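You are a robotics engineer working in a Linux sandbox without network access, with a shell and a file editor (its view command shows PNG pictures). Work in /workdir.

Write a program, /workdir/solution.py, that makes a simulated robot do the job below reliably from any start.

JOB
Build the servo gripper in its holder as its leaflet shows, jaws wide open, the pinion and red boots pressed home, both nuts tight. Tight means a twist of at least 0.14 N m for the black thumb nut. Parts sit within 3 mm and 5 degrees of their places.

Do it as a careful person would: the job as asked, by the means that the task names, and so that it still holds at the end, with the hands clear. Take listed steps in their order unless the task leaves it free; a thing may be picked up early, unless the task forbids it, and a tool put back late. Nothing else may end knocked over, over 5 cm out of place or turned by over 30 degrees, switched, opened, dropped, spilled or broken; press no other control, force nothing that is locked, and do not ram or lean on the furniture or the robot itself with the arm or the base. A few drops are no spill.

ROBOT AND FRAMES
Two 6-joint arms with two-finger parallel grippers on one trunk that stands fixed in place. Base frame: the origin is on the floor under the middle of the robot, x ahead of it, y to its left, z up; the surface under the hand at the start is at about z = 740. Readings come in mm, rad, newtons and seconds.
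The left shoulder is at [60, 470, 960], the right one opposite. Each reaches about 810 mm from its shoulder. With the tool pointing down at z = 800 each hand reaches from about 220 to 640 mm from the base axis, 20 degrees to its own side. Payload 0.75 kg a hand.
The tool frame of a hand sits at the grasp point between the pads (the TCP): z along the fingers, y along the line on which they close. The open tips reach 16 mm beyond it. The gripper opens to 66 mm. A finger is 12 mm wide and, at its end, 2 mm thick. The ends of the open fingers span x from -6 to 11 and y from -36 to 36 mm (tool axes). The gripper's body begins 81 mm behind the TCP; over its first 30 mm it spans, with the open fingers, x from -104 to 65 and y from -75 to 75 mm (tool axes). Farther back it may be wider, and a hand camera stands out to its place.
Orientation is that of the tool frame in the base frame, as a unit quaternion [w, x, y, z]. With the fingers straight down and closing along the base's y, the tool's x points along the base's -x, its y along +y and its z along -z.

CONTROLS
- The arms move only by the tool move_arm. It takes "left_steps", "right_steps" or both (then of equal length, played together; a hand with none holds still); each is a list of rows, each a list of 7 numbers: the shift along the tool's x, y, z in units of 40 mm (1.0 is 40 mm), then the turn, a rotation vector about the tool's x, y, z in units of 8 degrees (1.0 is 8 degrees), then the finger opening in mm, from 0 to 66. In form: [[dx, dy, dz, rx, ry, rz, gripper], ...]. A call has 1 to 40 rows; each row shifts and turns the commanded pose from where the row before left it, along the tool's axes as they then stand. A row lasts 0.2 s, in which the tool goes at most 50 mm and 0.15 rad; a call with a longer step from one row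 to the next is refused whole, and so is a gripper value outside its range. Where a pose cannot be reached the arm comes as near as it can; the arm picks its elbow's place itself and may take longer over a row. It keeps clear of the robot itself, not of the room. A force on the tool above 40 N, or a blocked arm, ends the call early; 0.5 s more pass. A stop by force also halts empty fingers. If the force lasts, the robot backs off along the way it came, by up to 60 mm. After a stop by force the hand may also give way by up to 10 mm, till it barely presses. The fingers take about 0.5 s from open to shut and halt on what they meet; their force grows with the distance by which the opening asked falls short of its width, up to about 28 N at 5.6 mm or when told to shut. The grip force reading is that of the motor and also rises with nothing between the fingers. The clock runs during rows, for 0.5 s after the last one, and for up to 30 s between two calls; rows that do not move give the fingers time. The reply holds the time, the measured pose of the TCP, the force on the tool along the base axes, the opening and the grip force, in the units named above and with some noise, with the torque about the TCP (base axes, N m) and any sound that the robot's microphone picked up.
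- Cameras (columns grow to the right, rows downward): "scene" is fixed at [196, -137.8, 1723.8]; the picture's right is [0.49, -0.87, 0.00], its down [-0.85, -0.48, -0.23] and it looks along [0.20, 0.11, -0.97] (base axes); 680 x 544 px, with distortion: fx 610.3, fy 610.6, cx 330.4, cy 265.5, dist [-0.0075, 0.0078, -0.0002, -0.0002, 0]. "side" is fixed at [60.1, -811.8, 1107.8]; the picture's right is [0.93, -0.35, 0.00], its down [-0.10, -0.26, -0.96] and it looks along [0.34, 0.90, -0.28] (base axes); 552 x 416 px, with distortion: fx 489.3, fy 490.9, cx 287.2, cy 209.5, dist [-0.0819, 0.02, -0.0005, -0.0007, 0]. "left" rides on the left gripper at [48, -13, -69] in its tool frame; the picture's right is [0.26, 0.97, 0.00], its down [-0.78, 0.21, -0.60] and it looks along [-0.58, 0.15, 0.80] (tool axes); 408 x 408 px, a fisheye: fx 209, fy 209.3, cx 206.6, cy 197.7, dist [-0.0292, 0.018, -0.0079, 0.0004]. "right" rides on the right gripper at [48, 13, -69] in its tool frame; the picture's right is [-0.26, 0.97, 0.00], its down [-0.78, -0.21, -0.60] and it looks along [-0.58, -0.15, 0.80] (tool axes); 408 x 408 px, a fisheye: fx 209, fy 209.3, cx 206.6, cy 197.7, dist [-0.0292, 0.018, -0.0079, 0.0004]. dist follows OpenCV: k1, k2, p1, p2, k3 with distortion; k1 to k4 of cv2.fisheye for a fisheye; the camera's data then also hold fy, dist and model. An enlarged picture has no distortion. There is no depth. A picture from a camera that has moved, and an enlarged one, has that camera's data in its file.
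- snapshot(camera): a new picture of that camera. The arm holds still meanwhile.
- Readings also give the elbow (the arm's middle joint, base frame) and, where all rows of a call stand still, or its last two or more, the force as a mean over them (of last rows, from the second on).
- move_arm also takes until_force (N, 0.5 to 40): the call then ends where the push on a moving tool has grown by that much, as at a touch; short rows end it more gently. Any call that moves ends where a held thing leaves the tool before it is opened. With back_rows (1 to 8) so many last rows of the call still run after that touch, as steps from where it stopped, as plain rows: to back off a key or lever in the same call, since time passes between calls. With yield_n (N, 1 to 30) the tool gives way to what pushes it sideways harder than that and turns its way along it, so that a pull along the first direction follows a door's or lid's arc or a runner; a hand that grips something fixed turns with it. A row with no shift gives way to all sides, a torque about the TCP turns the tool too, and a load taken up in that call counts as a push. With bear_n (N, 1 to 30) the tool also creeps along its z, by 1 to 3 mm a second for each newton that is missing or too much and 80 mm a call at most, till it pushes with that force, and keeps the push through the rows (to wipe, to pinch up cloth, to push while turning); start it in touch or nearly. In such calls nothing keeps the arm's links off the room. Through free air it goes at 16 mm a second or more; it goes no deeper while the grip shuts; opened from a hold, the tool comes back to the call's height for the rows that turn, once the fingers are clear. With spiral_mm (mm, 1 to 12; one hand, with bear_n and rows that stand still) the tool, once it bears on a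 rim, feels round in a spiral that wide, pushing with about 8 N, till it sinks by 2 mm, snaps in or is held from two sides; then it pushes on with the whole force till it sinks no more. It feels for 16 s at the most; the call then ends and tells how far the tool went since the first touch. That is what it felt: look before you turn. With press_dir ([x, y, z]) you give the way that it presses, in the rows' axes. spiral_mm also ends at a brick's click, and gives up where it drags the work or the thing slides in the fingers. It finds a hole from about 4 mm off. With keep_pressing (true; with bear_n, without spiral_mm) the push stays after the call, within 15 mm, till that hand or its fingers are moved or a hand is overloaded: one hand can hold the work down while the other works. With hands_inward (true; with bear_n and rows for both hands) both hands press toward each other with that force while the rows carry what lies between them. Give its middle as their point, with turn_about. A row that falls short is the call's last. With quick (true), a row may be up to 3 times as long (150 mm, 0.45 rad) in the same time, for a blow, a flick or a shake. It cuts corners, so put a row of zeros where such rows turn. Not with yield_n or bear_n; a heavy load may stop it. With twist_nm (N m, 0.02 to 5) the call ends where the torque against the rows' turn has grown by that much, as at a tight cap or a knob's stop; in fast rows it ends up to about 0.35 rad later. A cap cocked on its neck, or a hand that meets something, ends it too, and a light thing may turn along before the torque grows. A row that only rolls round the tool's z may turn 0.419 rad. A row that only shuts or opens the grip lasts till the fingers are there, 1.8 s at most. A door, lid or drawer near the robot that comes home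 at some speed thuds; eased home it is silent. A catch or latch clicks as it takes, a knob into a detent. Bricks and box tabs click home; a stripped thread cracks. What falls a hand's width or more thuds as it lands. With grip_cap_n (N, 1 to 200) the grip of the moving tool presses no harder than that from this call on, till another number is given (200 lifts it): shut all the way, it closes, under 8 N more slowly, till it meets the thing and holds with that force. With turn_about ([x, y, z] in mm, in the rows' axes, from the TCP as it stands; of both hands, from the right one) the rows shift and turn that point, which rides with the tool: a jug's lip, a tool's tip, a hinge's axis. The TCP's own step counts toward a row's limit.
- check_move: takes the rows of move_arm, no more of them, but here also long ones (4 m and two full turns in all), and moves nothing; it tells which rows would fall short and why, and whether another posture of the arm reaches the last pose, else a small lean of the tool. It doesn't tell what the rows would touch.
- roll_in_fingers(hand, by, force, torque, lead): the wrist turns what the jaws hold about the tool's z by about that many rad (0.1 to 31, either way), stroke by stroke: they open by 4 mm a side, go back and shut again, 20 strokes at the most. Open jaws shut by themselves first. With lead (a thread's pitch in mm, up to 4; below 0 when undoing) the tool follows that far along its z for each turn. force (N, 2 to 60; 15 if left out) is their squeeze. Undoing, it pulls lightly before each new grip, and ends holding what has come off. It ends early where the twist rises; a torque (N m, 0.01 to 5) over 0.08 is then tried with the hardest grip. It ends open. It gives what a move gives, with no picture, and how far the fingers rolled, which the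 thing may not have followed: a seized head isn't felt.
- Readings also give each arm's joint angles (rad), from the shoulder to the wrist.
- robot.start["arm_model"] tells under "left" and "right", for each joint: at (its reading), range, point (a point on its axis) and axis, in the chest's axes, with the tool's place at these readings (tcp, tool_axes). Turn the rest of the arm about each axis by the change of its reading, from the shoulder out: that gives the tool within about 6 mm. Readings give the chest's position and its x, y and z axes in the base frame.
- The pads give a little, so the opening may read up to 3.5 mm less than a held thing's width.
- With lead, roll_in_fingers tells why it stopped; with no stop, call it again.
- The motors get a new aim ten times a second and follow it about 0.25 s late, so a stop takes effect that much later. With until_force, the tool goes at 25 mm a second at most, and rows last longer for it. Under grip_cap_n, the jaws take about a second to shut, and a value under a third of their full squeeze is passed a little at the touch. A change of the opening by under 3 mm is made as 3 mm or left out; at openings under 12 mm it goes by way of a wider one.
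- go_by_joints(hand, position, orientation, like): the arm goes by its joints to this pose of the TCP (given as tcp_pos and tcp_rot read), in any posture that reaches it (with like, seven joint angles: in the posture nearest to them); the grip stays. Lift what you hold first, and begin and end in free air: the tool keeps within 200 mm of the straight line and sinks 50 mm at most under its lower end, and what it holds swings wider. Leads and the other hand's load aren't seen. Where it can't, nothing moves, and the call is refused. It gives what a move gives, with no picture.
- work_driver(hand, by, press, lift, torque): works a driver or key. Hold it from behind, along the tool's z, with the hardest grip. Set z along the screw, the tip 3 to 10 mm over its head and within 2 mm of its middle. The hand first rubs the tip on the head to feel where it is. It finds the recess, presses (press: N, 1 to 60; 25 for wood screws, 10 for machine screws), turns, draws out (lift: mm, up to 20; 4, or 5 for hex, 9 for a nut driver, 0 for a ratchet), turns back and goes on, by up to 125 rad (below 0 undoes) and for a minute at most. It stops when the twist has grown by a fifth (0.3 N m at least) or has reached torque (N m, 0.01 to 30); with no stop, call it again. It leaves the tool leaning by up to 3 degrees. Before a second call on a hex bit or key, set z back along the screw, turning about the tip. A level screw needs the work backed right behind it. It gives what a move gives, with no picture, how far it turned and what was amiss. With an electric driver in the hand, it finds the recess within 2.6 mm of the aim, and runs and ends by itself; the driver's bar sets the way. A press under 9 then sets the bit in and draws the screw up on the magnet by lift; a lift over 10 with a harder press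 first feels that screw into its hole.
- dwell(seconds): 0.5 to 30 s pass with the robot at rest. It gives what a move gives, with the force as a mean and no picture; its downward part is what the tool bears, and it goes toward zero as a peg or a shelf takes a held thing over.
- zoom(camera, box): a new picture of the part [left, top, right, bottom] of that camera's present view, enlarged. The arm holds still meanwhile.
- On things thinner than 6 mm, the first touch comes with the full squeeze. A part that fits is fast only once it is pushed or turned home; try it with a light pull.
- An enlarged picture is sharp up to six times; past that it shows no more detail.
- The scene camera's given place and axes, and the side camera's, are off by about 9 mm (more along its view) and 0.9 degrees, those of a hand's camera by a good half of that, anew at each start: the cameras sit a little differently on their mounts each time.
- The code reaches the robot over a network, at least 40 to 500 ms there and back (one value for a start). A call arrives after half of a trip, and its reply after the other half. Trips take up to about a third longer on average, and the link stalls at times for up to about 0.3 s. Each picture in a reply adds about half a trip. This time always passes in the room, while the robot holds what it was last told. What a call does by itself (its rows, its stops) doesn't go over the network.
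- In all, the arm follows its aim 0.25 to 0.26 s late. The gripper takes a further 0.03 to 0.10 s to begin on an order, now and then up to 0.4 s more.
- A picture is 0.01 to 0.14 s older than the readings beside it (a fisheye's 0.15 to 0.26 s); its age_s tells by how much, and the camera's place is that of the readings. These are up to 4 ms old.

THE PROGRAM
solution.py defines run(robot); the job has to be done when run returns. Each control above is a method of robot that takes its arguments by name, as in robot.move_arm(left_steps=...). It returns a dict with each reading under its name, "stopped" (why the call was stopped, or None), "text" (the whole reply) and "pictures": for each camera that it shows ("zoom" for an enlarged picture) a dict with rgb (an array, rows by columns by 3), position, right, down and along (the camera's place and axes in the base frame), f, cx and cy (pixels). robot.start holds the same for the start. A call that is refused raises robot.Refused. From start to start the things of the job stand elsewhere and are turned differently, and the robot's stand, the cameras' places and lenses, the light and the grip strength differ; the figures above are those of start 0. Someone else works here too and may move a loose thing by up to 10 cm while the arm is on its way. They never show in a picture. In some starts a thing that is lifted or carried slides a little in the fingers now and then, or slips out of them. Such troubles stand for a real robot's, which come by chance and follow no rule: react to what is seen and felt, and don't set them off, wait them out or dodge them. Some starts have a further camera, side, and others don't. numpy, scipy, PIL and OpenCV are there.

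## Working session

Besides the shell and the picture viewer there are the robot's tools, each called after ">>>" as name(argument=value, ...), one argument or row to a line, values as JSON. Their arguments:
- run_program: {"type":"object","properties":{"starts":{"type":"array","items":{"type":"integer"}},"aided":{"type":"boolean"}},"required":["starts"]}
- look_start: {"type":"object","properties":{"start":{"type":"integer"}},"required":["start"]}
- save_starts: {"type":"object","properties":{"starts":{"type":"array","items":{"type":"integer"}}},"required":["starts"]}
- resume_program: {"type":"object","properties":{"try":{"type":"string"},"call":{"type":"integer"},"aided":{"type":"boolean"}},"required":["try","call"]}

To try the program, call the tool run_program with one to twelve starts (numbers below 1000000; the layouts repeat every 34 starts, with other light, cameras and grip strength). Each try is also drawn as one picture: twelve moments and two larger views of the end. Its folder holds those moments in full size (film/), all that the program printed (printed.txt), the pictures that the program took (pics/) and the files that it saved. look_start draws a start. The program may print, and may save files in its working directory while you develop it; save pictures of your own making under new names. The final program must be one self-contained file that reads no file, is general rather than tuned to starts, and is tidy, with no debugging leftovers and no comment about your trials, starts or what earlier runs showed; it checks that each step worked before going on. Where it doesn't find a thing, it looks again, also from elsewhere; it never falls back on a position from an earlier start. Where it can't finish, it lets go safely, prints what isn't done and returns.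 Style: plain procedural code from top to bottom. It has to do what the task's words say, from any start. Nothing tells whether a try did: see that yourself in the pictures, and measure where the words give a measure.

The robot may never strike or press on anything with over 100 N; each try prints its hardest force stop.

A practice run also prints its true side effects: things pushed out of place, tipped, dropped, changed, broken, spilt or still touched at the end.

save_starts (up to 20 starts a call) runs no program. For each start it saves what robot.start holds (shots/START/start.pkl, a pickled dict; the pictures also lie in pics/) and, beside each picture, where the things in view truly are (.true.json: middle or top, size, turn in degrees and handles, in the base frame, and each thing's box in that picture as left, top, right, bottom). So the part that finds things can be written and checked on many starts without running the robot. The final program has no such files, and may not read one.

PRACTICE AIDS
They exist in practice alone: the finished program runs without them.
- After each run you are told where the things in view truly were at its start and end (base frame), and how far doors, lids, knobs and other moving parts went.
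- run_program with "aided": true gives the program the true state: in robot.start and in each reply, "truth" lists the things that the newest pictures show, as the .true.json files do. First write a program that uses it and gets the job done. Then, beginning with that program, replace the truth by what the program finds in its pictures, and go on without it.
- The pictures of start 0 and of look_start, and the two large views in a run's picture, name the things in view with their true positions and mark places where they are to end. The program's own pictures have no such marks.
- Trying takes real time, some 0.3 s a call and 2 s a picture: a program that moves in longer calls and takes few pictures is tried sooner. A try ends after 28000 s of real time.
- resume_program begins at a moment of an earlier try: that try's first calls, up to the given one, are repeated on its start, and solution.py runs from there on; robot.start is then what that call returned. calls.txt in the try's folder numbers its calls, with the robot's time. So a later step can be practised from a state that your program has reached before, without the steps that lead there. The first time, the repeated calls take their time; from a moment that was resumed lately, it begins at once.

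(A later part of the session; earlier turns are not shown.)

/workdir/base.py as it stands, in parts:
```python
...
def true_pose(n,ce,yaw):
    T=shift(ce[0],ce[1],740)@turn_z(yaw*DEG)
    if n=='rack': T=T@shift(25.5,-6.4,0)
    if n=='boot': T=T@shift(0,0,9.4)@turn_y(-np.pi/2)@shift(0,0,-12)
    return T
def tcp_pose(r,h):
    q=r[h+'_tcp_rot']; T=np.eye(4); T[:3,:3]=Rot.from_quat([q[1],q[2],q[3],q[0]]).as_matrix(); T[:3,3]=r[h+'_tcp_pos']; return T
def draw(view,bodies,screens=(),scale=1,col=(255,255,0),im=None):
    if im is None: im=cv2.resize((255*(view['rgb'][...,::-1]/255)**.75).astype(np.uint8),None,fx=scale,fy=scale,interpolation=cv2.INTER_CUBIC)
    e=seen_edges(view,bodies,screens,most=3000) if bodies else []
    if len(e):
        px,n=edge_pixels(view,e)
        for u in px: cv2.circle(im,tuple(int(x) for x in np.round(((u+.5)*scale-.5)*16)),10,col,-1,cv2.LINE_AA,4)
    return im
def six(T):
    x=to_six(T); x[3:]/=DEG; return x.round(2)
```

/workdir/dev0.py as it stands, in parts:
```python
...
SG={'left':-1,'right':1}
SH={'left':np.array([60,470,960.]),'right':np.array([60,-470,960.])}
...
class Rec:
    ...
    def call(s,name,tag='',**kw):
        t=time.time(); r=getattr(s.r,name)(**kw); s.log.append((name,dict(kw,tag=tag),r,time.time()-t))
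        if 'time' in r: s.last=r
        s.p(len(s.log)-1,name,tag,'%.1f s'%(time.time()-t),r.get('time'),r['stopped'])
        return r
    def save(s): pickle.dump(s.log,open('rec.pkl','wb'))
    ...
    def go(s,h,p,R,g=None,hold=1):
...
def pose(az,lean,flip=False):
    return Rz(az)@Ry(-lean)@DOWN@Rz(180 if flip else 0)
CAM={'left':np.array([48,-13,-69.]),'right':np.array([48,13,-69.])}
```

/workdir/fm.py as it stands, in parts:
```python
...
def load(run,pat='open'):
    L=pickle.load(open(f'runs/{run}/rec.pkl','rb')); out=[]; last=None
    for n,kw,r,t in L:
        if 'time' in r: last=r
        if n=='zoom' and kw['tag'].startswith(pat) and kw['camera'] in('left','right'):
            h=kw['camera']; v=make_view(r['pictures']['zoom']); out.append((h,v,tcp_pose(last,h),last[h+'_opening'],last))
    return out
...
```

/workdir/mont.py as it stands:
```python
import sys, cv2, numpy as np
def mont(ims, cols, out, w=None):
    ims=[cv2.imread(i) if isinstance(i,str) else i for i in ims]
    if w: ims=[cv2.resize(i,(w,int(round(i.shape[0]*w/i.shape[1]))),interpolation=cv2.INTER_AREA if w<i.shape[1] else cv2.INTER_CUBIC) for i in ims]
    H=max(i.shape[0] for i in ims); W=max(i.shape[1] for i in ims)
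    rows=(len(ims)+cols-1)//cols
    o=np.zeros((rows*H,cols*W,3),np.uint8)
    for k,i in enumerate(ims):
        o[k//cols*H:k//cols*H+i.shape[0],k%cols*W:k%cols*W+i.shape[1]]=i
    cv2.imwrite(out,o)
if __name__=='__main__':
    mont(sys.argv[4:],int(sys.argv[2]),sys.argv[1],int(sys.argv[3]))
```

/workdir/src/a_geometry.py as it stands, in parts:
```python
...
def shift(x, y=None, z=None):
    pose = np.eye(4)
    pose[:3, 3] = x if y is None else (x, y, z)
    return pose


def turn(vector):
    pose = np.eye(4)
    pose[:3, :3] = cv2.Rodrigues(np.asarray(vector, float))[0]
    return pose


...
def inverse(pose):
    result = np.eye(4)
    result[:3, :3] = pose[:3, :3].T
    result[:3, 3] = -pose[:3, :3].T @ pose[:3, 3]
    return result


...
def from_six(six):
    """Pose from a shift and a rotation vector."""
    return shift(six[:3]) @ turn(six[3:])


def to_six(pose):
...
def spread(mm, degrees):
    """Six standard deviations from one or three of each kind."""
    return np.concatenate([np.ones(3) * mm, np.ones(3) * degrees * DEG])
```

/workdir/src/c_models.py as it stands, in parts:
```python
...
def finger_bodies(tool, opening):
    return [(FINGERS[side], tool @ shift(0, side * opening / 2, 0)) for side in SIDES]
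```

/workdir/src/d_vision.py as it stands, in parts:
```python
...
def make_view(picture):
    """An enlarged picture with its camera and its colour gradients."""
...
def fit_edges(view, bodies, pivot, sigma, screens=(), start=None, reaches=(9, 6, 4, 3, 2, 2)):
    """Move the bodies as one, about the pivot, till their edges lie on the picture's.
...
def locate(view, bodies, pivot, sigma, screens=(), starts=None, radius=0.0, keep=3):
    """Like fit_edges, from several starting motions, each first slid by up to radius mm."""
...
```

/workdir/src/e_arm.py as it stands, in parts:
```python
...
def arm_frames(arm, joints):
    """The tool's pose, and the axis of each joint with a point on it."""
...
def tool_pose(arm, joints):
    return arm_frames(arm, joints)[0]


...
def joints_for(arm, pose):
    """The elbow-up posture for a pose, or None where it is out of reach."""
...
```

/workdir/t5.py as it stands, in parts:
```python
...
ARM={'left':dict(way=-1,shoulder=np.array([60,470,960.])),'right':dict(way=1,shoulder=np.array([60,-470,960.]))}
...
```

View /workdir/v/a.png

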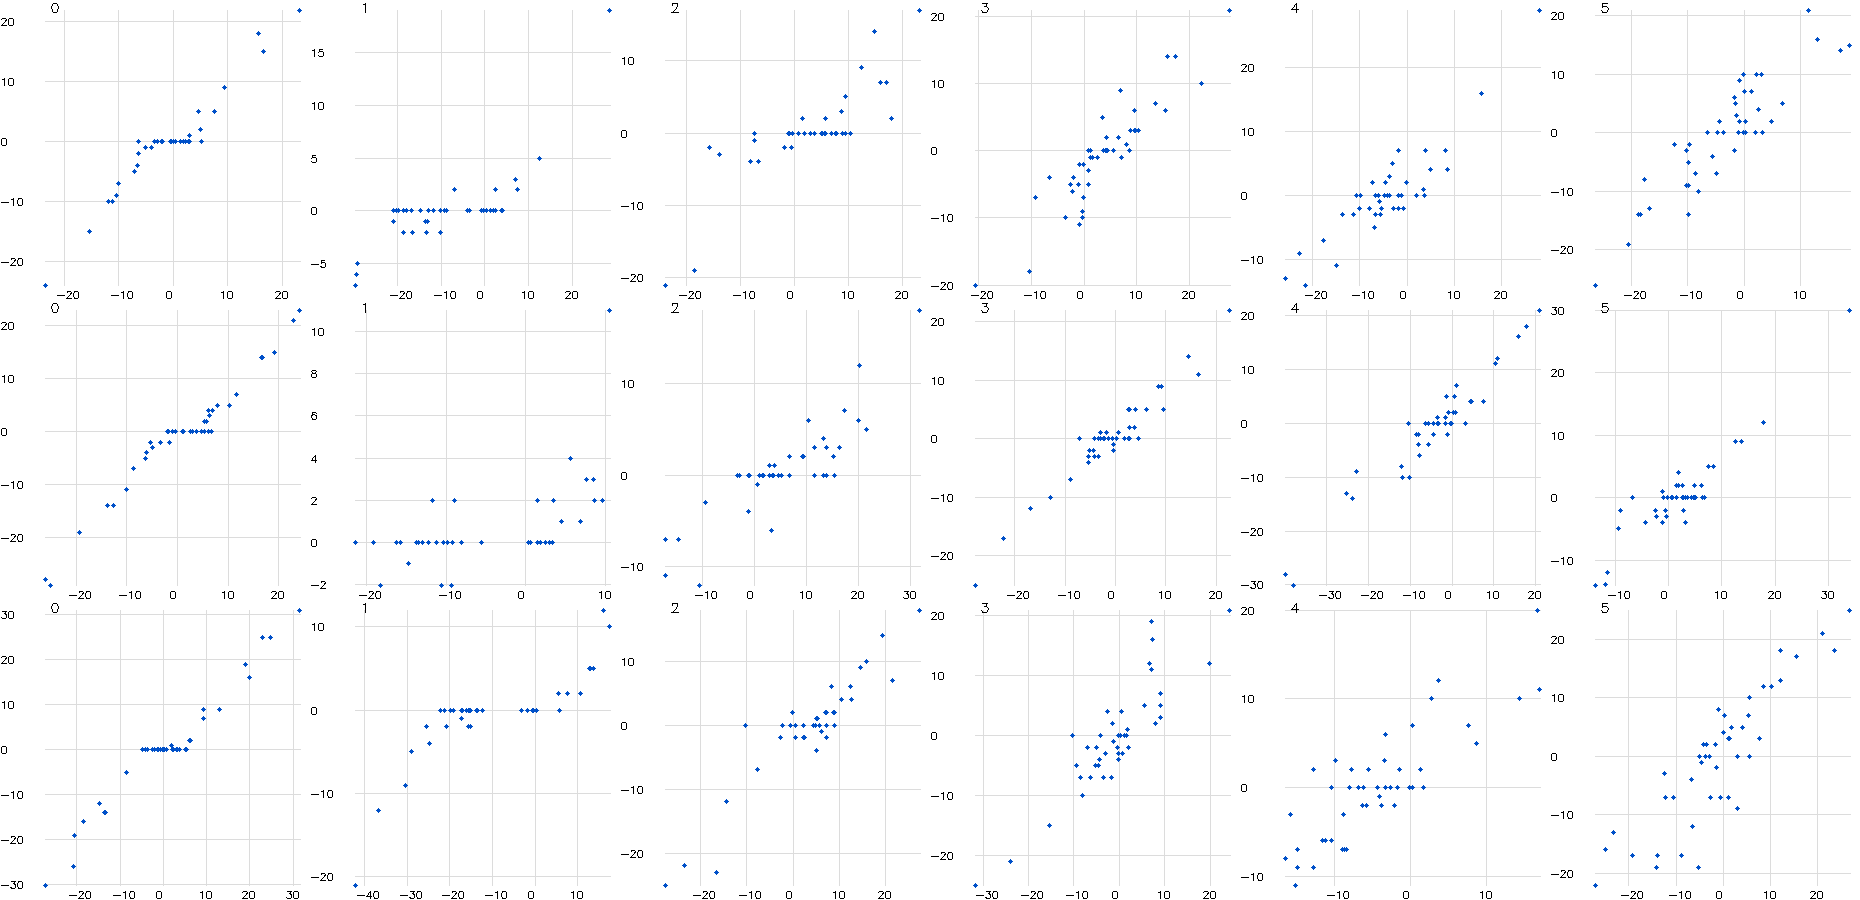

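```bash
cd /workdir && cat > t4.py <<'E'
from base import *
out=[]
for run in sys.argv[1:]:
    L=pickle.load(open(f'runs/{run}/rec.pkl','rb'))
    t=[t for t in L[3][2]['truth']+L[0][2]['truth'] if t['name']=='gripper housing'][0]; H=true_pose('holder',t['centre'],t['yaw'])
    for h in('left','right'):
        D=[]; prev=last=L[0][2]
        for n,kw,r,_ in L:
            if 'time' in r: prev=last; last=r
            if n=='zoom' and kw['camera']==h: D.append((r['pictures']['zoom'],last,prev,kw['tag']))
        p,r,_,_=D[0]; v=make_view(p); C0=inverse(v['pose'])@tcp_pose(r,h)
        f=locate(v,finger_bodies(C0,r[h+'_opening']),C0,spread(8,.5),radius=15,starts=[shift(0,0,z) for z in(-16,-8,0,8,16,24)],keep=4)
        C=f['motion']@C0; print(run,h,f['found']); ims=[]
        for p,r,prev,tag in D[1:]:
            v=make_view(p)
            read=v['pose']@C0
            T=C@inverse(read)@H; fb=finger_bodies(C,r[h+'_opening'])
            st=[C@turn(np.array([a,b,c])*DEG)@inverse(C) for a in(-3,0,3) for b in(-3,0,3) for c in(-3,0,3)]
            f=locate(v,[(SHAPES['holder'],T)],C,spread(10,4),fb,starts=st,radius=20,keep=5)
            f=fit_edges(v,[(SHAPES['holder'],T)],C,spread(20,10),fb,start=f['motion'],reaches=(4,3,2,2))
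            true=H@inverse(f['motion']@T)@C
            e=inverse(read)@true
            q=np.delete(r[h+'_joint angles'],2); dq=q-np.delete(prev[h+'_joint angles'],2)
            sg=f['sigma'].copy(); sg[3:]/=DEG
            if run==sys.argv[1]: print(tag,round(f['found'],2),(true[:3,3]-read[:3,3]).round(1),(read[:3,:3]@six(e)[3:]).round(1),'q',q.round(2),'F',r[h+'_wrist_force'])
            out.append(dict(run=run,h=h,q=q,dq=dq,read=read,true=true,found=f['found'],info=f['information'],C=C,tag=tag,w=np.r_[r[h+'_wrist_force'],r[h+'_torque']]))
            if tag=='H': ims.append(draw(v,[(SHAPES['holder'],f['motion']@T)],fb,scale=1.5))
        mont(ims[::2],3,f'v/h_{run}_{h}.png')
pickle.dump(out,open('v/err.pkl','wb'))
E
export OMP_NUM_THREADS=1 OPENBLAS_NUM_THREADS=1; time python3 t4.py 007_start0 007_start2 007_start8
```

```text
007_start0 left 0.656841942136152
H 0.58 [-1.6 -0.9 -0.7] [ 1.1 -1.2 -3.1] q [ 0.96  0.93  0.83 -0.3   0.91 -2.55] F [-10.8, 15.6, -0.5]
H 0.63 [-2.4 -0.8 -0.7] [ 1.1 -1.4 -3.1] q [ 0.96  0.82  0.97 -0.32  0.91 -2.5 ] F [12.1, -15.0, -3.0]
H 0.58 [-2.  -1.7 -1.3] [ 1.2 -0.7 -3.3] q [ 1.02  0.98  0.63 -0.37  1.26 -2.17] F [-12.0, 17.8, -1.0]
H 0.63 [-2.6 -1.5 -1.6] [ 1.6 -0.6 -3.2] q [ 1.04  0.96  0.83 -0.53  1.08 -2.01] F [11.0, -20.0, -3.2]
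H 0.61 [ 0.1 -1.   0.7] [-0.1 -2.4 -2.3] q [ 0.69  0.88  1.02  0.54  0.94 -1.12] F [5.9, -4.6, -4.2]
H 0.61 [ 0.  -1.1  0.2] [-0.3 -2.1 -2.6] q [ 0.72  0.93  0.86  0.42  1.04 -0.99] F [-13.4, 11.9, 0.9]
H 0.59 [ 0.2 -1.8  0.5] [ 0.2 -1.3 -3.2] q [ 0.82  0.92  0.86  0.14  1.04 -0.38] F [7.8, -8.3, -4.6]
S 0.59 [ 0.1 -1.5  0.2] [ 0.1 -1.5 -3.1] q [ 0.82  0.92  0.86  0.14  1.05 -0.35] F [3.7, -2.5, -4.8]
S 0.59 [ 0.2 -2.1  0.6] [ 0.3 -1.4 -3.1] q [ 0.82  0.89  0.83  0.13  1.06 -0.36] F [3.4, -2.9, -3.5]
S 0.58 [ 0.  -2.   0.8] [ 0.2 -1.5 -3.1] q [ 0.8   0.89  0.84  0.13  1.06 -0.35] F [4.1, -3.4, 1.0]
S 0.58 [ 0.3 -1.7  0.6] [ 0.1 -1.3 -3.1] q [ 0.81  0.9   0.87  0.13  1.07 -0.35] F [-9.6, 11.8, -1.1]
S 0.59 [ 0.3 -1.8  0.5] [-0.  -1.3 -3.1] q [ 0.81  0.91  0.86  0.17  1.09 -0.36] F [-3.8, 3.1, 1.2]
S 0.59 [ 0.4 -1.9  0.6] [ 0.  -1.2 -3.2] q [ 0.81  0.92  0.85  0.17  1.09 -0.34] F [-10.0, 10.5, 0.3]
S 0.59 [-0.1 -1.8  0.2] [-0.1 -1.7 -3. ] q [ 0.82  0.92  0.87  0.17  1.07 -0.34] F [2.3, -2.3, 4.6]
S 0.59 [ 0.1 -1.7  0.2] [-0.  -1.7 -2.9] q [ 0.82  0.92  0.86  0.18  1.06 -0.32] F [-1.4, 1.7, 1.6]
S 0.59 [ 0.4 -1.8  0.6] [ 0.1 -1.3 -3.1] q [ 0.82  0.92  0.83  0.17  1.07 -0.32] F [0.8, -0.7, -4.5]
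S 0.59 [ 0.1 -1.7  0.7] [ 0.1 -1.6 -3. ] q [ 0.8   0.92  0.84  0.18  1.06 -0.34] F [8.6, -9.4, -4.2]
S 0.62 [ 0.5 -1.6  0.7] [ 0.1 -1.4 -3.2] q [ 0.8   0.92  0.84  0.17  1.06 -0.33] F [-3.0, 3.6, 2.4]
S 0.58 [ 0.3 -1.6  0.7] [ 0.  -1.4 -3.2] q [ 0.79  0.92  0.84  0.17  1.07 -0.34] F [-1.8, 2.6, -2.8]
S 0.62 [ 0.1 -1.7  0.6] [-0.  -1.6 -3. ] q [ 0.79  0.92  0.85  0.19  1.08 -0.35] F [1.3, -1.5, -0.6]
S 0.62 [ 0.5 -1.6  0.6] [-0.  -1.4 -3.1] q [ 0.79  0.92  0.86  0.18  1.08 -0.35] F [6.1, -5.3, -2.7]
S 0.59 [ 0.4 -1.6  0.6] [-0.1 -1.4 -3.1] q [ 0.8   0.92  0.87  0.17  1.09 -0.32] F [-0.1, -0.6, 0.3]
H 0.6 [-0.1 -1.4 -0.4] [ 0.2 -0.7 -3.5] q [ 1.    0.87  0.96 -0.19  1.03  0.57] F [11.9, -17.3, -3.7]
H 0.53 [-0.2 -1.2 -0.2] [ 0.4 -0.7 -3.5] q [ 1.02  0.86  0.99 -0.25  1.02  0.71] F [11.9, -18.7, -3.0]
H 0.57 [-2.3 -1.2  0.3] [ 1.1 -1.4 -3.1] q [ 1.01  0.6   1.63 -0.73  0.3   0.94] F [5.9, -10.2, -7.2]
H 0.52 [-0.7 -1.4 -0.8] [ 1.1 -0.3 -3.4] q [ 1.14  0.94  0.8  -0.47  1.16  1.14] F [-7.5, 17.1, 0.1]
H 0.71 [ 0.3  1.1 -0.3] [-0.3 -2.8 -2.1] q [0.73 0.85 0.99 0.56 0.91 2.12] F [15.2, -13.5, -2.6]
007_start0 right 0.6911496153321665
H 0.67 [ 0.7  2.8 -0.6] [-2.4 -2.3  3.7] q [ 0.81  0.81  0.96 -0.07  1.17 -2.8 ] F [-11.9, -11.6, 1.0]
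H 0.66 [-0.5  7.2  2.1] [-2.5 -2.5  4.4] q [ 0.94  0.64  1.46 -0.62  0.75 -1.92] F [8.8, 13.0, -5.0]
H 0.6 [-1.4  9.7  3. ] [-2.7 -2.2  4.4] q [ 0.98  0.54  1.66 -0.95  0.67 -1.61] F [7.0, 11.1, -4.6]
H 0.6 [-0.1  2.6 -3. ] [-2.6 -2.3  3.7] q [ 0.69  0.91  0.84  0.18  1.28 -1.01] F [-15.8, -13.0, -1.3]
H 0.61 [ 0.9  2.2 -1.4] [-2.3 -2.1  3.6] q [ 0.75  0.9   0.83 -0.    1.44 -0.97] F [4.8, 4.4, -5.4]
H 0.58 [-0.2  3.  -2. ] [-2.3 -2.2  4.3] q [ 0.7   0.72  1.24  0.11  0.98 -0.47] F [13.4, 11.7, -3.0]
H 0.59 [-0.7  3.8 -1. ] [-2.3 -2.4  4.6] q [ 0.75  0.51  1.59  0.06  0.74 -0.18] F [10.9, 9.4, -3.5]
S 0.6 [-0.6  3.9 -1.2] [-2.3 -2.4  4.5] q [ 0.75  0.5   1.59  0.06  0.74 -0.16] F [6.8, 7.1, -4.3]
S 0.6 [-0.3  3.6 -1.5] [-2.2 -2.4  4.6] q [ 0.74  0.5   1.59  0.07  0.77 -0.15] F [0.7, 0.6, -0.6]
S 0.59 [-0.7  3.7 -1.5] [-2.3 -2.4  4.5] q [ 0.74  0.49  1.59  0.07  0.74 -0.15] F [6.7, 6.2, -4.3]
S 0.59 [-0.9  3.9 -1.4] [-2.4 -2.5  4.4] q [ 0.74  0.49  1.57  0.07  0.73 -0.15] F [-1.5, -3.5, -4.6]
S 0.61 [-1.   4.  -1.4] [-2.3 -2.6  4.4] q [ 0.77  0.48  1.57  0.08  0.74 -0.17] F [5.2, 5.0, -2.4]
S 0.58 [-0.9  4.2 -1.1] [-2.4 -2.5  4.4] q [ 0.73  0.48  1.57  0.06  0.74 -0.18] F [4.9, 4.7, -2.2]
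S 0.6 [-0.9  4.1 -1.2] [-2.4 -2.6  4.3] q [ 0.75  0.48  1.55  0.06  0.74 -0.22] F [-7.1, -7.4, 0.5]
S 0.59 [-0.9  4.2 -1.2] [-2.4 -2.6  4.4] q [ 0.75  0.49  1.56  0.07  0.73 -0.22] F [-4.5, -4.3, 2.6]
S 0.59 [-1.1  4.  -1.2] [-2.4 -2.6  4.4] q [ 0.74  0.5   1.55  0.07  0.72 -0.21] F [2.2, 2.9, 2.9]
S 0.59 [-1.1  4.  -1.3] [-2.4 -2.5  4.4] q [ 0.74  0.5   1.56  0.08  0.72 -0.2 ] F [-3.5, -3.2, -1.3]
S 0.58 [-1.1  4.3 -1.5] [-2.4 -2.5  4.4] q [ 0.74  0.49  1.57  0.08  0.71 -0.22] F [10.0, 7.8, -2.4]
S 0.6 [-1.   4.3 -1.3] [-2.4 -2.5  4.4] q [ 0.76  0.48  1.58  0.06  0.72 -0.21] F [6.0, 4.0, -4.8]
S 0.59 [-0.9  4.2 -1. ] [-2.4 -2.5  4.4] q [ 0.76  0.49  1.58  0.04  0.72 -0.19] F [1.7, 0.3, 1.2]
S 0.58 [-1.1  4.1 -1.3] [-2.3 -2.4  4.5] q [ 0.75  0.51  1.58  0.04  0.71 -0.18] F [-3.1, -3.1, -2.0]
S 0.59 [-0.6  4.2 -1.2] [-2.3 -2.4  4.6] q [ 0.75  0.51  1.6   0.04  0.72 -0.2 ] F [-1.6, -1.5, -2.9]
H 0.62 [ 0.6  2.7 -1.2] [-2.2 -2.4  4.1] q [ 0.77  0.62  1.28  0.02  1.07 -0.13] F [-9.8, -10.0, -0.1]
H 0.63 [ 1.2  2.2 -1.1] [-2.1 -2.3  3.8] q [ 0.8   0.72  1.06 -0.01  1.28  0.13] F [-11.1, -11.7, -1.8]
H 0.55 [0.9 3.9 0.6] [-2.2 -2.3  3.9] q [ 0.86  0.79  1.06 -0.17  1.12  0.8 ] F [0.8, 0.1, 4.8]
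H 0.61 [-0.5  9.   3.1] [-2.2 -2.2  4.5] q [ 1.09  0.57  1.62 -0.78  0.79  1.55] F [6.0, 12.6, -4.3]
H 0.61 [1.  7.1 3.9] [-2.3 -2.2  4.1] q [ 1.08  0.72  1.27 -0.63  1.11  1.61] F [-7.3, -13.2, 0.4]
007_start2 left 0.6126511448177476
007_start2 right 0.6331412708976288
007_start8 left 0.6616348137517971
007_start8 right 0.6970683233532377
real	0m52.351s
user	0m52.047s
sys	0m0.199s
```

View /workdir/v/h_007_start0_right.png

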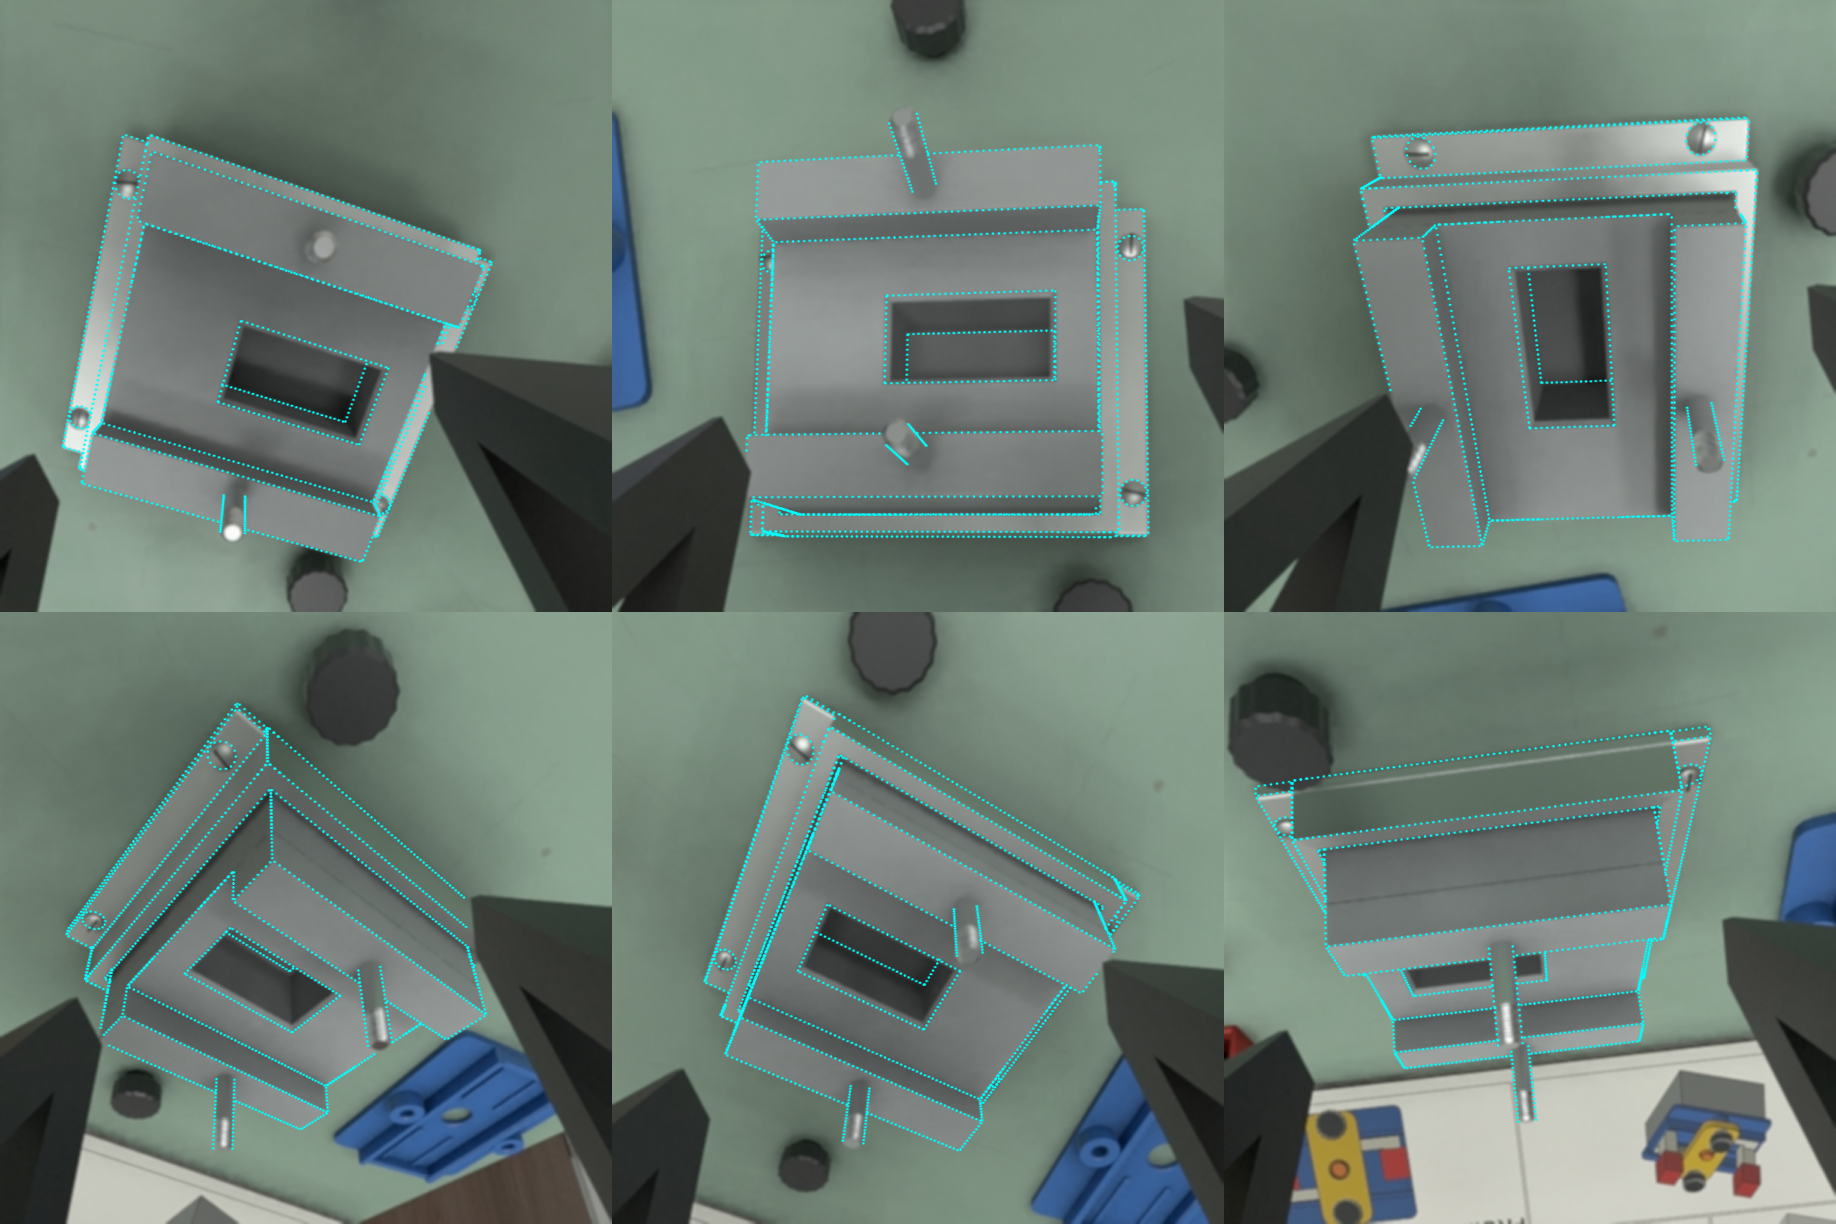

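```bash
cd /workdir && cat > t7.py <<'E'
from t5 import *
from scipy.optimize import least_squares
D=pickle.load(open('v/err.pkl','rb'))
def feats(q,A):
    T,ax,pt=arm_frames(A,q)
    com=[(pt[1]+pt[2])/2,(pt[2]+pt[3])/2,pt[3]*.55+T[:3,3]*.45]; m=[.8,.9,.8]
    first=[0,0,1,2,2,2]
    return np.array([sum(np.cross((c-pt[j])/1000,[0,0,-9.8*mm])@ax[j] for c,mm in list(zip(com,m))[first[j]:]) for j in range(6)])
for model in('off','off+sag','off+sag+gain'):
  print(model)
  for key in sorted({(d['run'],d['h']) for d in D}):
    d=[x for x in D if (x['run'],x['h'])==key and x['tag']=='H']; A=ARM[key[1]]
    Q=[joints_for(A,x['read']) for x in d]; G=[feats(q,A) for q in Q]
    def res(p):
        o=[]
        for x,q,g in zip(d,Q,G):
            qq=q+p[:6]*.01+(p[12:18]*g*.01 if 'sag' in model else 0)+(p[18:24]*np.sin(q-Q[5])*.01 if 'gain' in model else 0)
            T=tool_pose(A,qq)@from_six(p[6:12]*spread(1,1))
            e=to_six(T@shift(0,0,0)@inverse(x['true'])); o.append(np.r_[(T[:3,3]-x['true'][:3,3]-p[24:27])/.5,e[3:]/DEG/.2])
        return np.r_[np.ravel(o),p[:6]/5,p[6:9]/.7,p[9:12]/.4,p[12:18]/1,p[18:24]/1,p[24:27]/[.5,.5,.3]]
    s=least_squares(res,np.zeros(27)); r=s.fun[:6*len(d)].reshape(-1,6)*np.r_[[.5]*3,[.2]*3]
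    print(' ',key,'rms',np.sqrt((r**2).mean(0)),'off',s.x[:6]*.573,'tool',s.x[6:12].round(1),'sag',s.x[12:18].round(1) if 'sag' in model else '','gain',s.x[18:24].round(1) if 'gain' in model else '')
E
export OMP_NUM_THREADS=1 OPENBLAS_NUM_THREADS=1; time python3 t7.py
```

```text
off
  ('007_start0', 'left') rms [0.27 0.14 0.42 0.11 0.18 0.09] off [ 0.05 -0.19  0.52  0.03 -0.97 -3.32] tool [-1.1  0.1  0.1  0.2  0.1  0.1] sag  gain 
  ('007_start0', 'right') rms [0.17 0.24 0.14 0.11 0.08 0.03] off [ 1.11  0.35 -0.4  -3.04 -0.06 -2.  ] tool [-0.2  0.2  0.2 -0.   0.1 -0. ] sag  gain 
  ('007_start2', 'left') rms [0.23 0.31 0.32 0.12 0.1  0.05] off [-0.44 -0.4   0.67  1.62 -1.13 -0.58] tool [-0.3 -1.  -0.2 -0.2 -0.1  0. ] sag  gain 
  ('007_start2', 'right') rms [0.2  0.29 0.22 0.15 0.08 0.06] off [ 0.   -0.13  0.03  0.21  0.14  1.41] tool [-0.6  0.7  0.2 -0.1 -0.   0. ] sag  gain 
  ('007_start8', 'left') rms [0.35 0.41 0.33 0.14 0.13 0.07] off [ 1.22 -0.    0.16 -2.42 -1.64  4.55] tool [-0.4 -1.2 -0.3 -0.  -0.4 -0.1] sag  gain 
  ('007_start8', 'right') rms [0.44 0.44 0.59 0.28 0.36 0.12] off [-0.28 -0.27  0.47  0.41 -0.05 -1.54] tool [-0.8  1.1  0.7  0.1  0.1 -0. ] sag  gain 
off+sag
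  ('007_start0', 'left') rms [0.28 0.14 0.42 0.1  0.18 0.09] off [ 0.04 -0.22  0.35  0.04 -0.98 -3.33] tool [-1.   0.1 -0.   0.2  0.1  0.1] sag [ 0.   0.   0.1 -0.2 -0.1  0. ] gain 
  ('007_start0', 'right') rms [0.16 0.24 0.14 0.11 0.08 0.03] off [ 1.12  0.26  0.14 -3.05 -0.02 -1.98] tool [-0.2  0.2  0.3 -0.   0.1 -0. ] sag [-0.   0.  -0.3 -0.   0.1  0. ] gain 
  ('007_start2', 'left') rms [0.23 0.26 0.22 0.12 0.1  0.05] off [-0.44 -0.48 -0.72  1.62 -1.23 -0.57] tool [-0.2 -1.1 -0.1 -0.2 -0.1  0. ] sag [ 0.  -0.   0.8  0.2  0.1  0. ] gain 
  ('007_start2', 'right') rms [0.19 0.27 0.22 0.14 0.08 0.05] off [ 0.   -0.06 -0.37  0.2   0.15  1.42] tool [-0.6  0.7  0.4 -0.1 -0.   0. ] sag [ 0.  -0.   0.2  0.4 -0.1 -0. ] gain 
  ('007_start8', 'left') rms [0.32 0.4  0.23 0.16 0.12 0.07] off [ 1.23 -0.39  0.15 -2.42 -1.64  4.56] tool [-0.3 -1.2 -0.1 -0.  -0.3 -0.1] sag [-0.   0.1  0.1  0.4 -0.6  0. ] gain 
  ('007_start8', 'right') rms [0.41 0.43 0.57 0.26 0.32 0.12] off [-0.27 -0.87  0.84  0.33 -0.08 -1.51] tool [-0.8  1.2  1.3  0.1  0.1 -0. ] sag [ 0.   0.1 -0.1  0.9  0.3 -0. ] gain 
off+sag+gain
  ('007_start0', 'left') rms [0.25 0.16 0.37 0.1  0.17 0.09] off [ 0.06  0.68  1.25  0.05 -1.1  -3.29] tool [-1.   0.1 -0.   0.2  0.1  0.1] sag [-0.  -0.2 -0.2  0.1 -0.   0. ] gain [-0.   0.2 -0.8  0.2 -0.4 -0. ]
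  ('007_start0', 'right') rms [0.13 0.22 0.14 0.11 0.08 0.03] off [ 1.13  0.2  -0.46 -3.07 -0.04 -1.98] tool [-0.2  0.2  0.  -0.1  0.1 -0. ] sag [-0.   0.1 -0.   0.   0.1  0. ] gain [-0.3  0.1  0.3 -0.   0.2 -0. ]
  ('007_start2', 'left') rms [0.23 0.18 0.18 0.12 0.1  0.06] off [-0.44  0.18  0.45  1.61 -1.4  -0.56] tool [-0.2 -1.1 -0.  -0.2 -0.1  0. ] sag [-0.  -0.2  0.4  0.1 -0.  -0. ] gain [ 0.  -0.2 -0.9 -0.1 -0.4 -0.1]
  ('007_start2', 'right') rms [0.2  0.27 0.22 0.13 0.09 0.06] off [ 0.    0.34 -0.05  0.2   0.05  1.42] tool [-0.6  0.7  0.2 -0.1 -0.   0. ] sag [-0.  -0.1  0.1  0.1 -0.   0. ] gain [-0.2 -0.1 -0.4 -0.2 -0.2 -0. ]
  ('007_start8', 'left') rms [0.34 0.32 0.2  0.16 0.13 0.09] off [ 1.22  0.09  0.74 -2.41 -1.73  4.55] tool [-0.3 -1.3  0.1 -0.  -0.3 -0.1] sag [-0.  -0.1 -0.2  0.1 -0.1 -0. ] gain [ 0.4  0.1 -0.6 -0.1 -0.1  0. ]
  ('007_start8', 'right') rms [0.39 0.43 0.58 0.25 0.3  0.15] off [-0.18 -0.47  0.36  0.19 -0.21 -1.52] tool [-0.6  1.2  0.5  0.1  0.2 -0. ] sag [ 0.   0.   0.1  0.4 -0.1  0. ] gain [-0.6 -0.2 -0.3 -0.5 -0.6 -0.1]
real	0m3.472s
user	0m3.393s
sys	0m0.056s
```

```bash
cd /workdir && cat > solution.py <<'E'
import sys; sys.path.insert(0,'/workdir')
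from base import *
from dev0 import Rec, pose, DOWN, SG, SH, CAM
ARM={'left':dict(way=-1,shoulder=np.array([60,470,960.])),'right':dict(way=1,shoulder=np.array([60,-470,960.]))}
def run(robot):
    d=Rec(robot)
    try: body(d)
    finally: d.save()
def body(d):
    d.go('left',[300,400,1050],DOWN)
    h='right'; A=ARM[h]
    r=d.call('snapshot',camera='scene')
    t=[t for t in r['truth']+d.r.start['truth'] if t['name']=='gripper housing'][0]
    H=np.array(t['centre']); R=pose(45,25); p=H+[-34,-25,70]
    d.go(h,p+[0,0,50],R,g=0); d.go(h,p,R)
    T0=np.eye(4); T0[:3,:3]=R; T0[:3,3]=p
    def show(tag,text=False):
        r=d.last; T=tcp_pose(r,h); q=joints_for(A,T)
        d.p('   ',tag,'t',r['time'],'dp',(T[:3,3]-p).round(1),'dr',six(T@inverse(T0))[3:],'dq',((q-joints_for(A,T0))*1000).round(0),'F',r[h+'_wrist_force'],r[h+'_torque'],r['stopped'])
        if text: d.p('      TEXT',[l for l in r['text'].split('\n') if not l.startswith(('left','right_','chest','time'))])
    def mv(tag,rows,**kw):
        d.call('move_arm',tag=tag,right_steps=[[*(R.T@np.array(x,float)/40),0,0,0,0] for x in rows],**kw); show(tag,bool(kw))
    show('arrive')
    for k in range(5): mv('zero',[[0,0,0]])
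    for k in range(4): mv('tiny',[[0,0,.05*(-1)**k]])
    for k in range(4): mv('back and forth',[[0,0,10],[0,0,-10]])
    for k in range(2): mv('back and forth slow',[[0,0,2]]*5+[[0,0,-2]]*5)
    for k in range(4): mv('down2',[[0,0,-2]])
    q=Rot.from_matrix(R).as_quat(); 
    for k in range(2):
        d.call('go_by_joints',hand=h,position=list(map(float,p)),orientation=[q[3],q[0],q[1],q[2]]); show('joints',True)
    down=list(R.T@[0,0,-1.])
    mv('until3',[[0,0,-5]]*14,until_force=3)
    mv('zero',[[0,0,0]])
    mv('up20',[[0,0,10]]*2)
    mv('until8',[[0,0,-5]]*14,until_force=8)
    mv('up20',[[0,0,10]]*2)
    mv('bear3',[[0,0,0]]*15,bear_n=3,press_dir=down)
    mv('zero',[[0,0,0]])
    mv('bear8',[[0,0,0]]*10,bear_n=8,press_dir=down)
    mv('bear20',[[0,0,0]]*10,bear_n=20,press_dir=down)
    mv('up20',[[0,0,10]]*2)
    mv('up20',[[0,0,10]]*2)
    mv('spiral',[[0,0,0]]*3,bear_n=5,press_dir=down,spiral_mm=4)
    mv('up20',[[0,0,10]]*2)
    mv('up20',[[0,0,10]]*2)
    d.call('go_by_joints',hand=h,position=list(map(float,p)),orientation=[q[3],q[0],q[1],q[2]]); show('joints',True)
    mv('plain',[[0,0,-5]]*6)
    for k in range(8): mv('plain',[[0,0,-4]])
    mv('up',[[0,0,20]]*4)
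E
```

```text
(no output)
```

>>> run_program(
  starts=[0],
  aided=true,
)

```text
start 0: the program ran to its end; ended at 90 s after 50 calls; force stops 0; side effects: none; picture: runs/008_start0/film.png
truly, at the start (base frame, mm): gripper servo middle [381.0, 93.0, 761.0], turned -78.0 degrees; guide plate middle [519.0, 86.0, 746.0], turned 10.0 degrees; gripper cover middle [408.0, -231.0, 744.0], turned 125.0 degrees; rack jaw middle [321.0, -243.0, 765.0], turned -106.0 degrees; rack jaw middle [290.0, 56.0, 765.0], turned -135.0 degrees; pinion middle [393.0, -153.0, 752.0], turned -139.0 degrees; finger boot middle [578.0, -190.0, 749.0], turned 178.0 degrees; black thumb nut middle [414.0, -97.0, 748.0], turned -86.0 degrees; finger boot middle [503.0, -173.0, 749.0], turned 71.0 degrees; black thumb nut middle [594.0, -50.0, 748.0], turned -105.0 degrees; yellow gear motor middle [405.0, -325.0, 751.0], turned -90.0 degrees; battery middle [328.0, -325.0, 747.0], turned -86.0 degrees; battery middle [286.0, -325.0, 747.0], turned -93.0 degrees; rover wheel middle [406.0, -405.0, 771.0], turned 0.0 degrees; gripper housing middle [485.0, -55.0, 778.0], turned -90.0 degrees; bumper middle [303.0, -435.0, 749.0], turned -96.0 degrees
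truly, at the end (base frame, mm): gripper servo middle [381.0, 93.0, 761.0], turned -78.0 degrees; guide plate middle [519.0, 86.0, 746.0], turned 10.0 degrees; gripper cover middle [408.0, -231.0, 744.0], turned 125.0 degrees; rack jaw middle [321.0, -243.0, 765.0], turned -106.0 degrees; rack jaw middle [290.0, 56.0, 765.0], turned -135.0 degrees; pinion middle [393.0, -153.0, 752.0], turned -139.0 degrees; finger boot middle [578.0, -190.0, 749.0], turned 178.0 degrees; black thumb nut middle [414.0, -97.0, 748.0], turned -86.0 degrees; finger boot middle [503.0, -173.0, 749.0], turned 71.0 degrees; black thumb nut middle [594.0, -50.0, 748.0], turned -105.0 degrees; gripper housing middle [485.0, -55.0, 778.0], turned -90.0 degrees; yellow gear motor middle [405.0, -325.0, 751.0], turned -90.0 degrees; battery middle [328.0, -325.0, 747.0], turned -86.0 degrees; leaflet middle [741.0, -65.0, 873.0], turned -90.0 degrees; controller deck middle [546.0, -346.0, 750.0], turned -93.0 degrees; battery middle [286.0, -325.0, 747.0], turned -93.0 degrees
```

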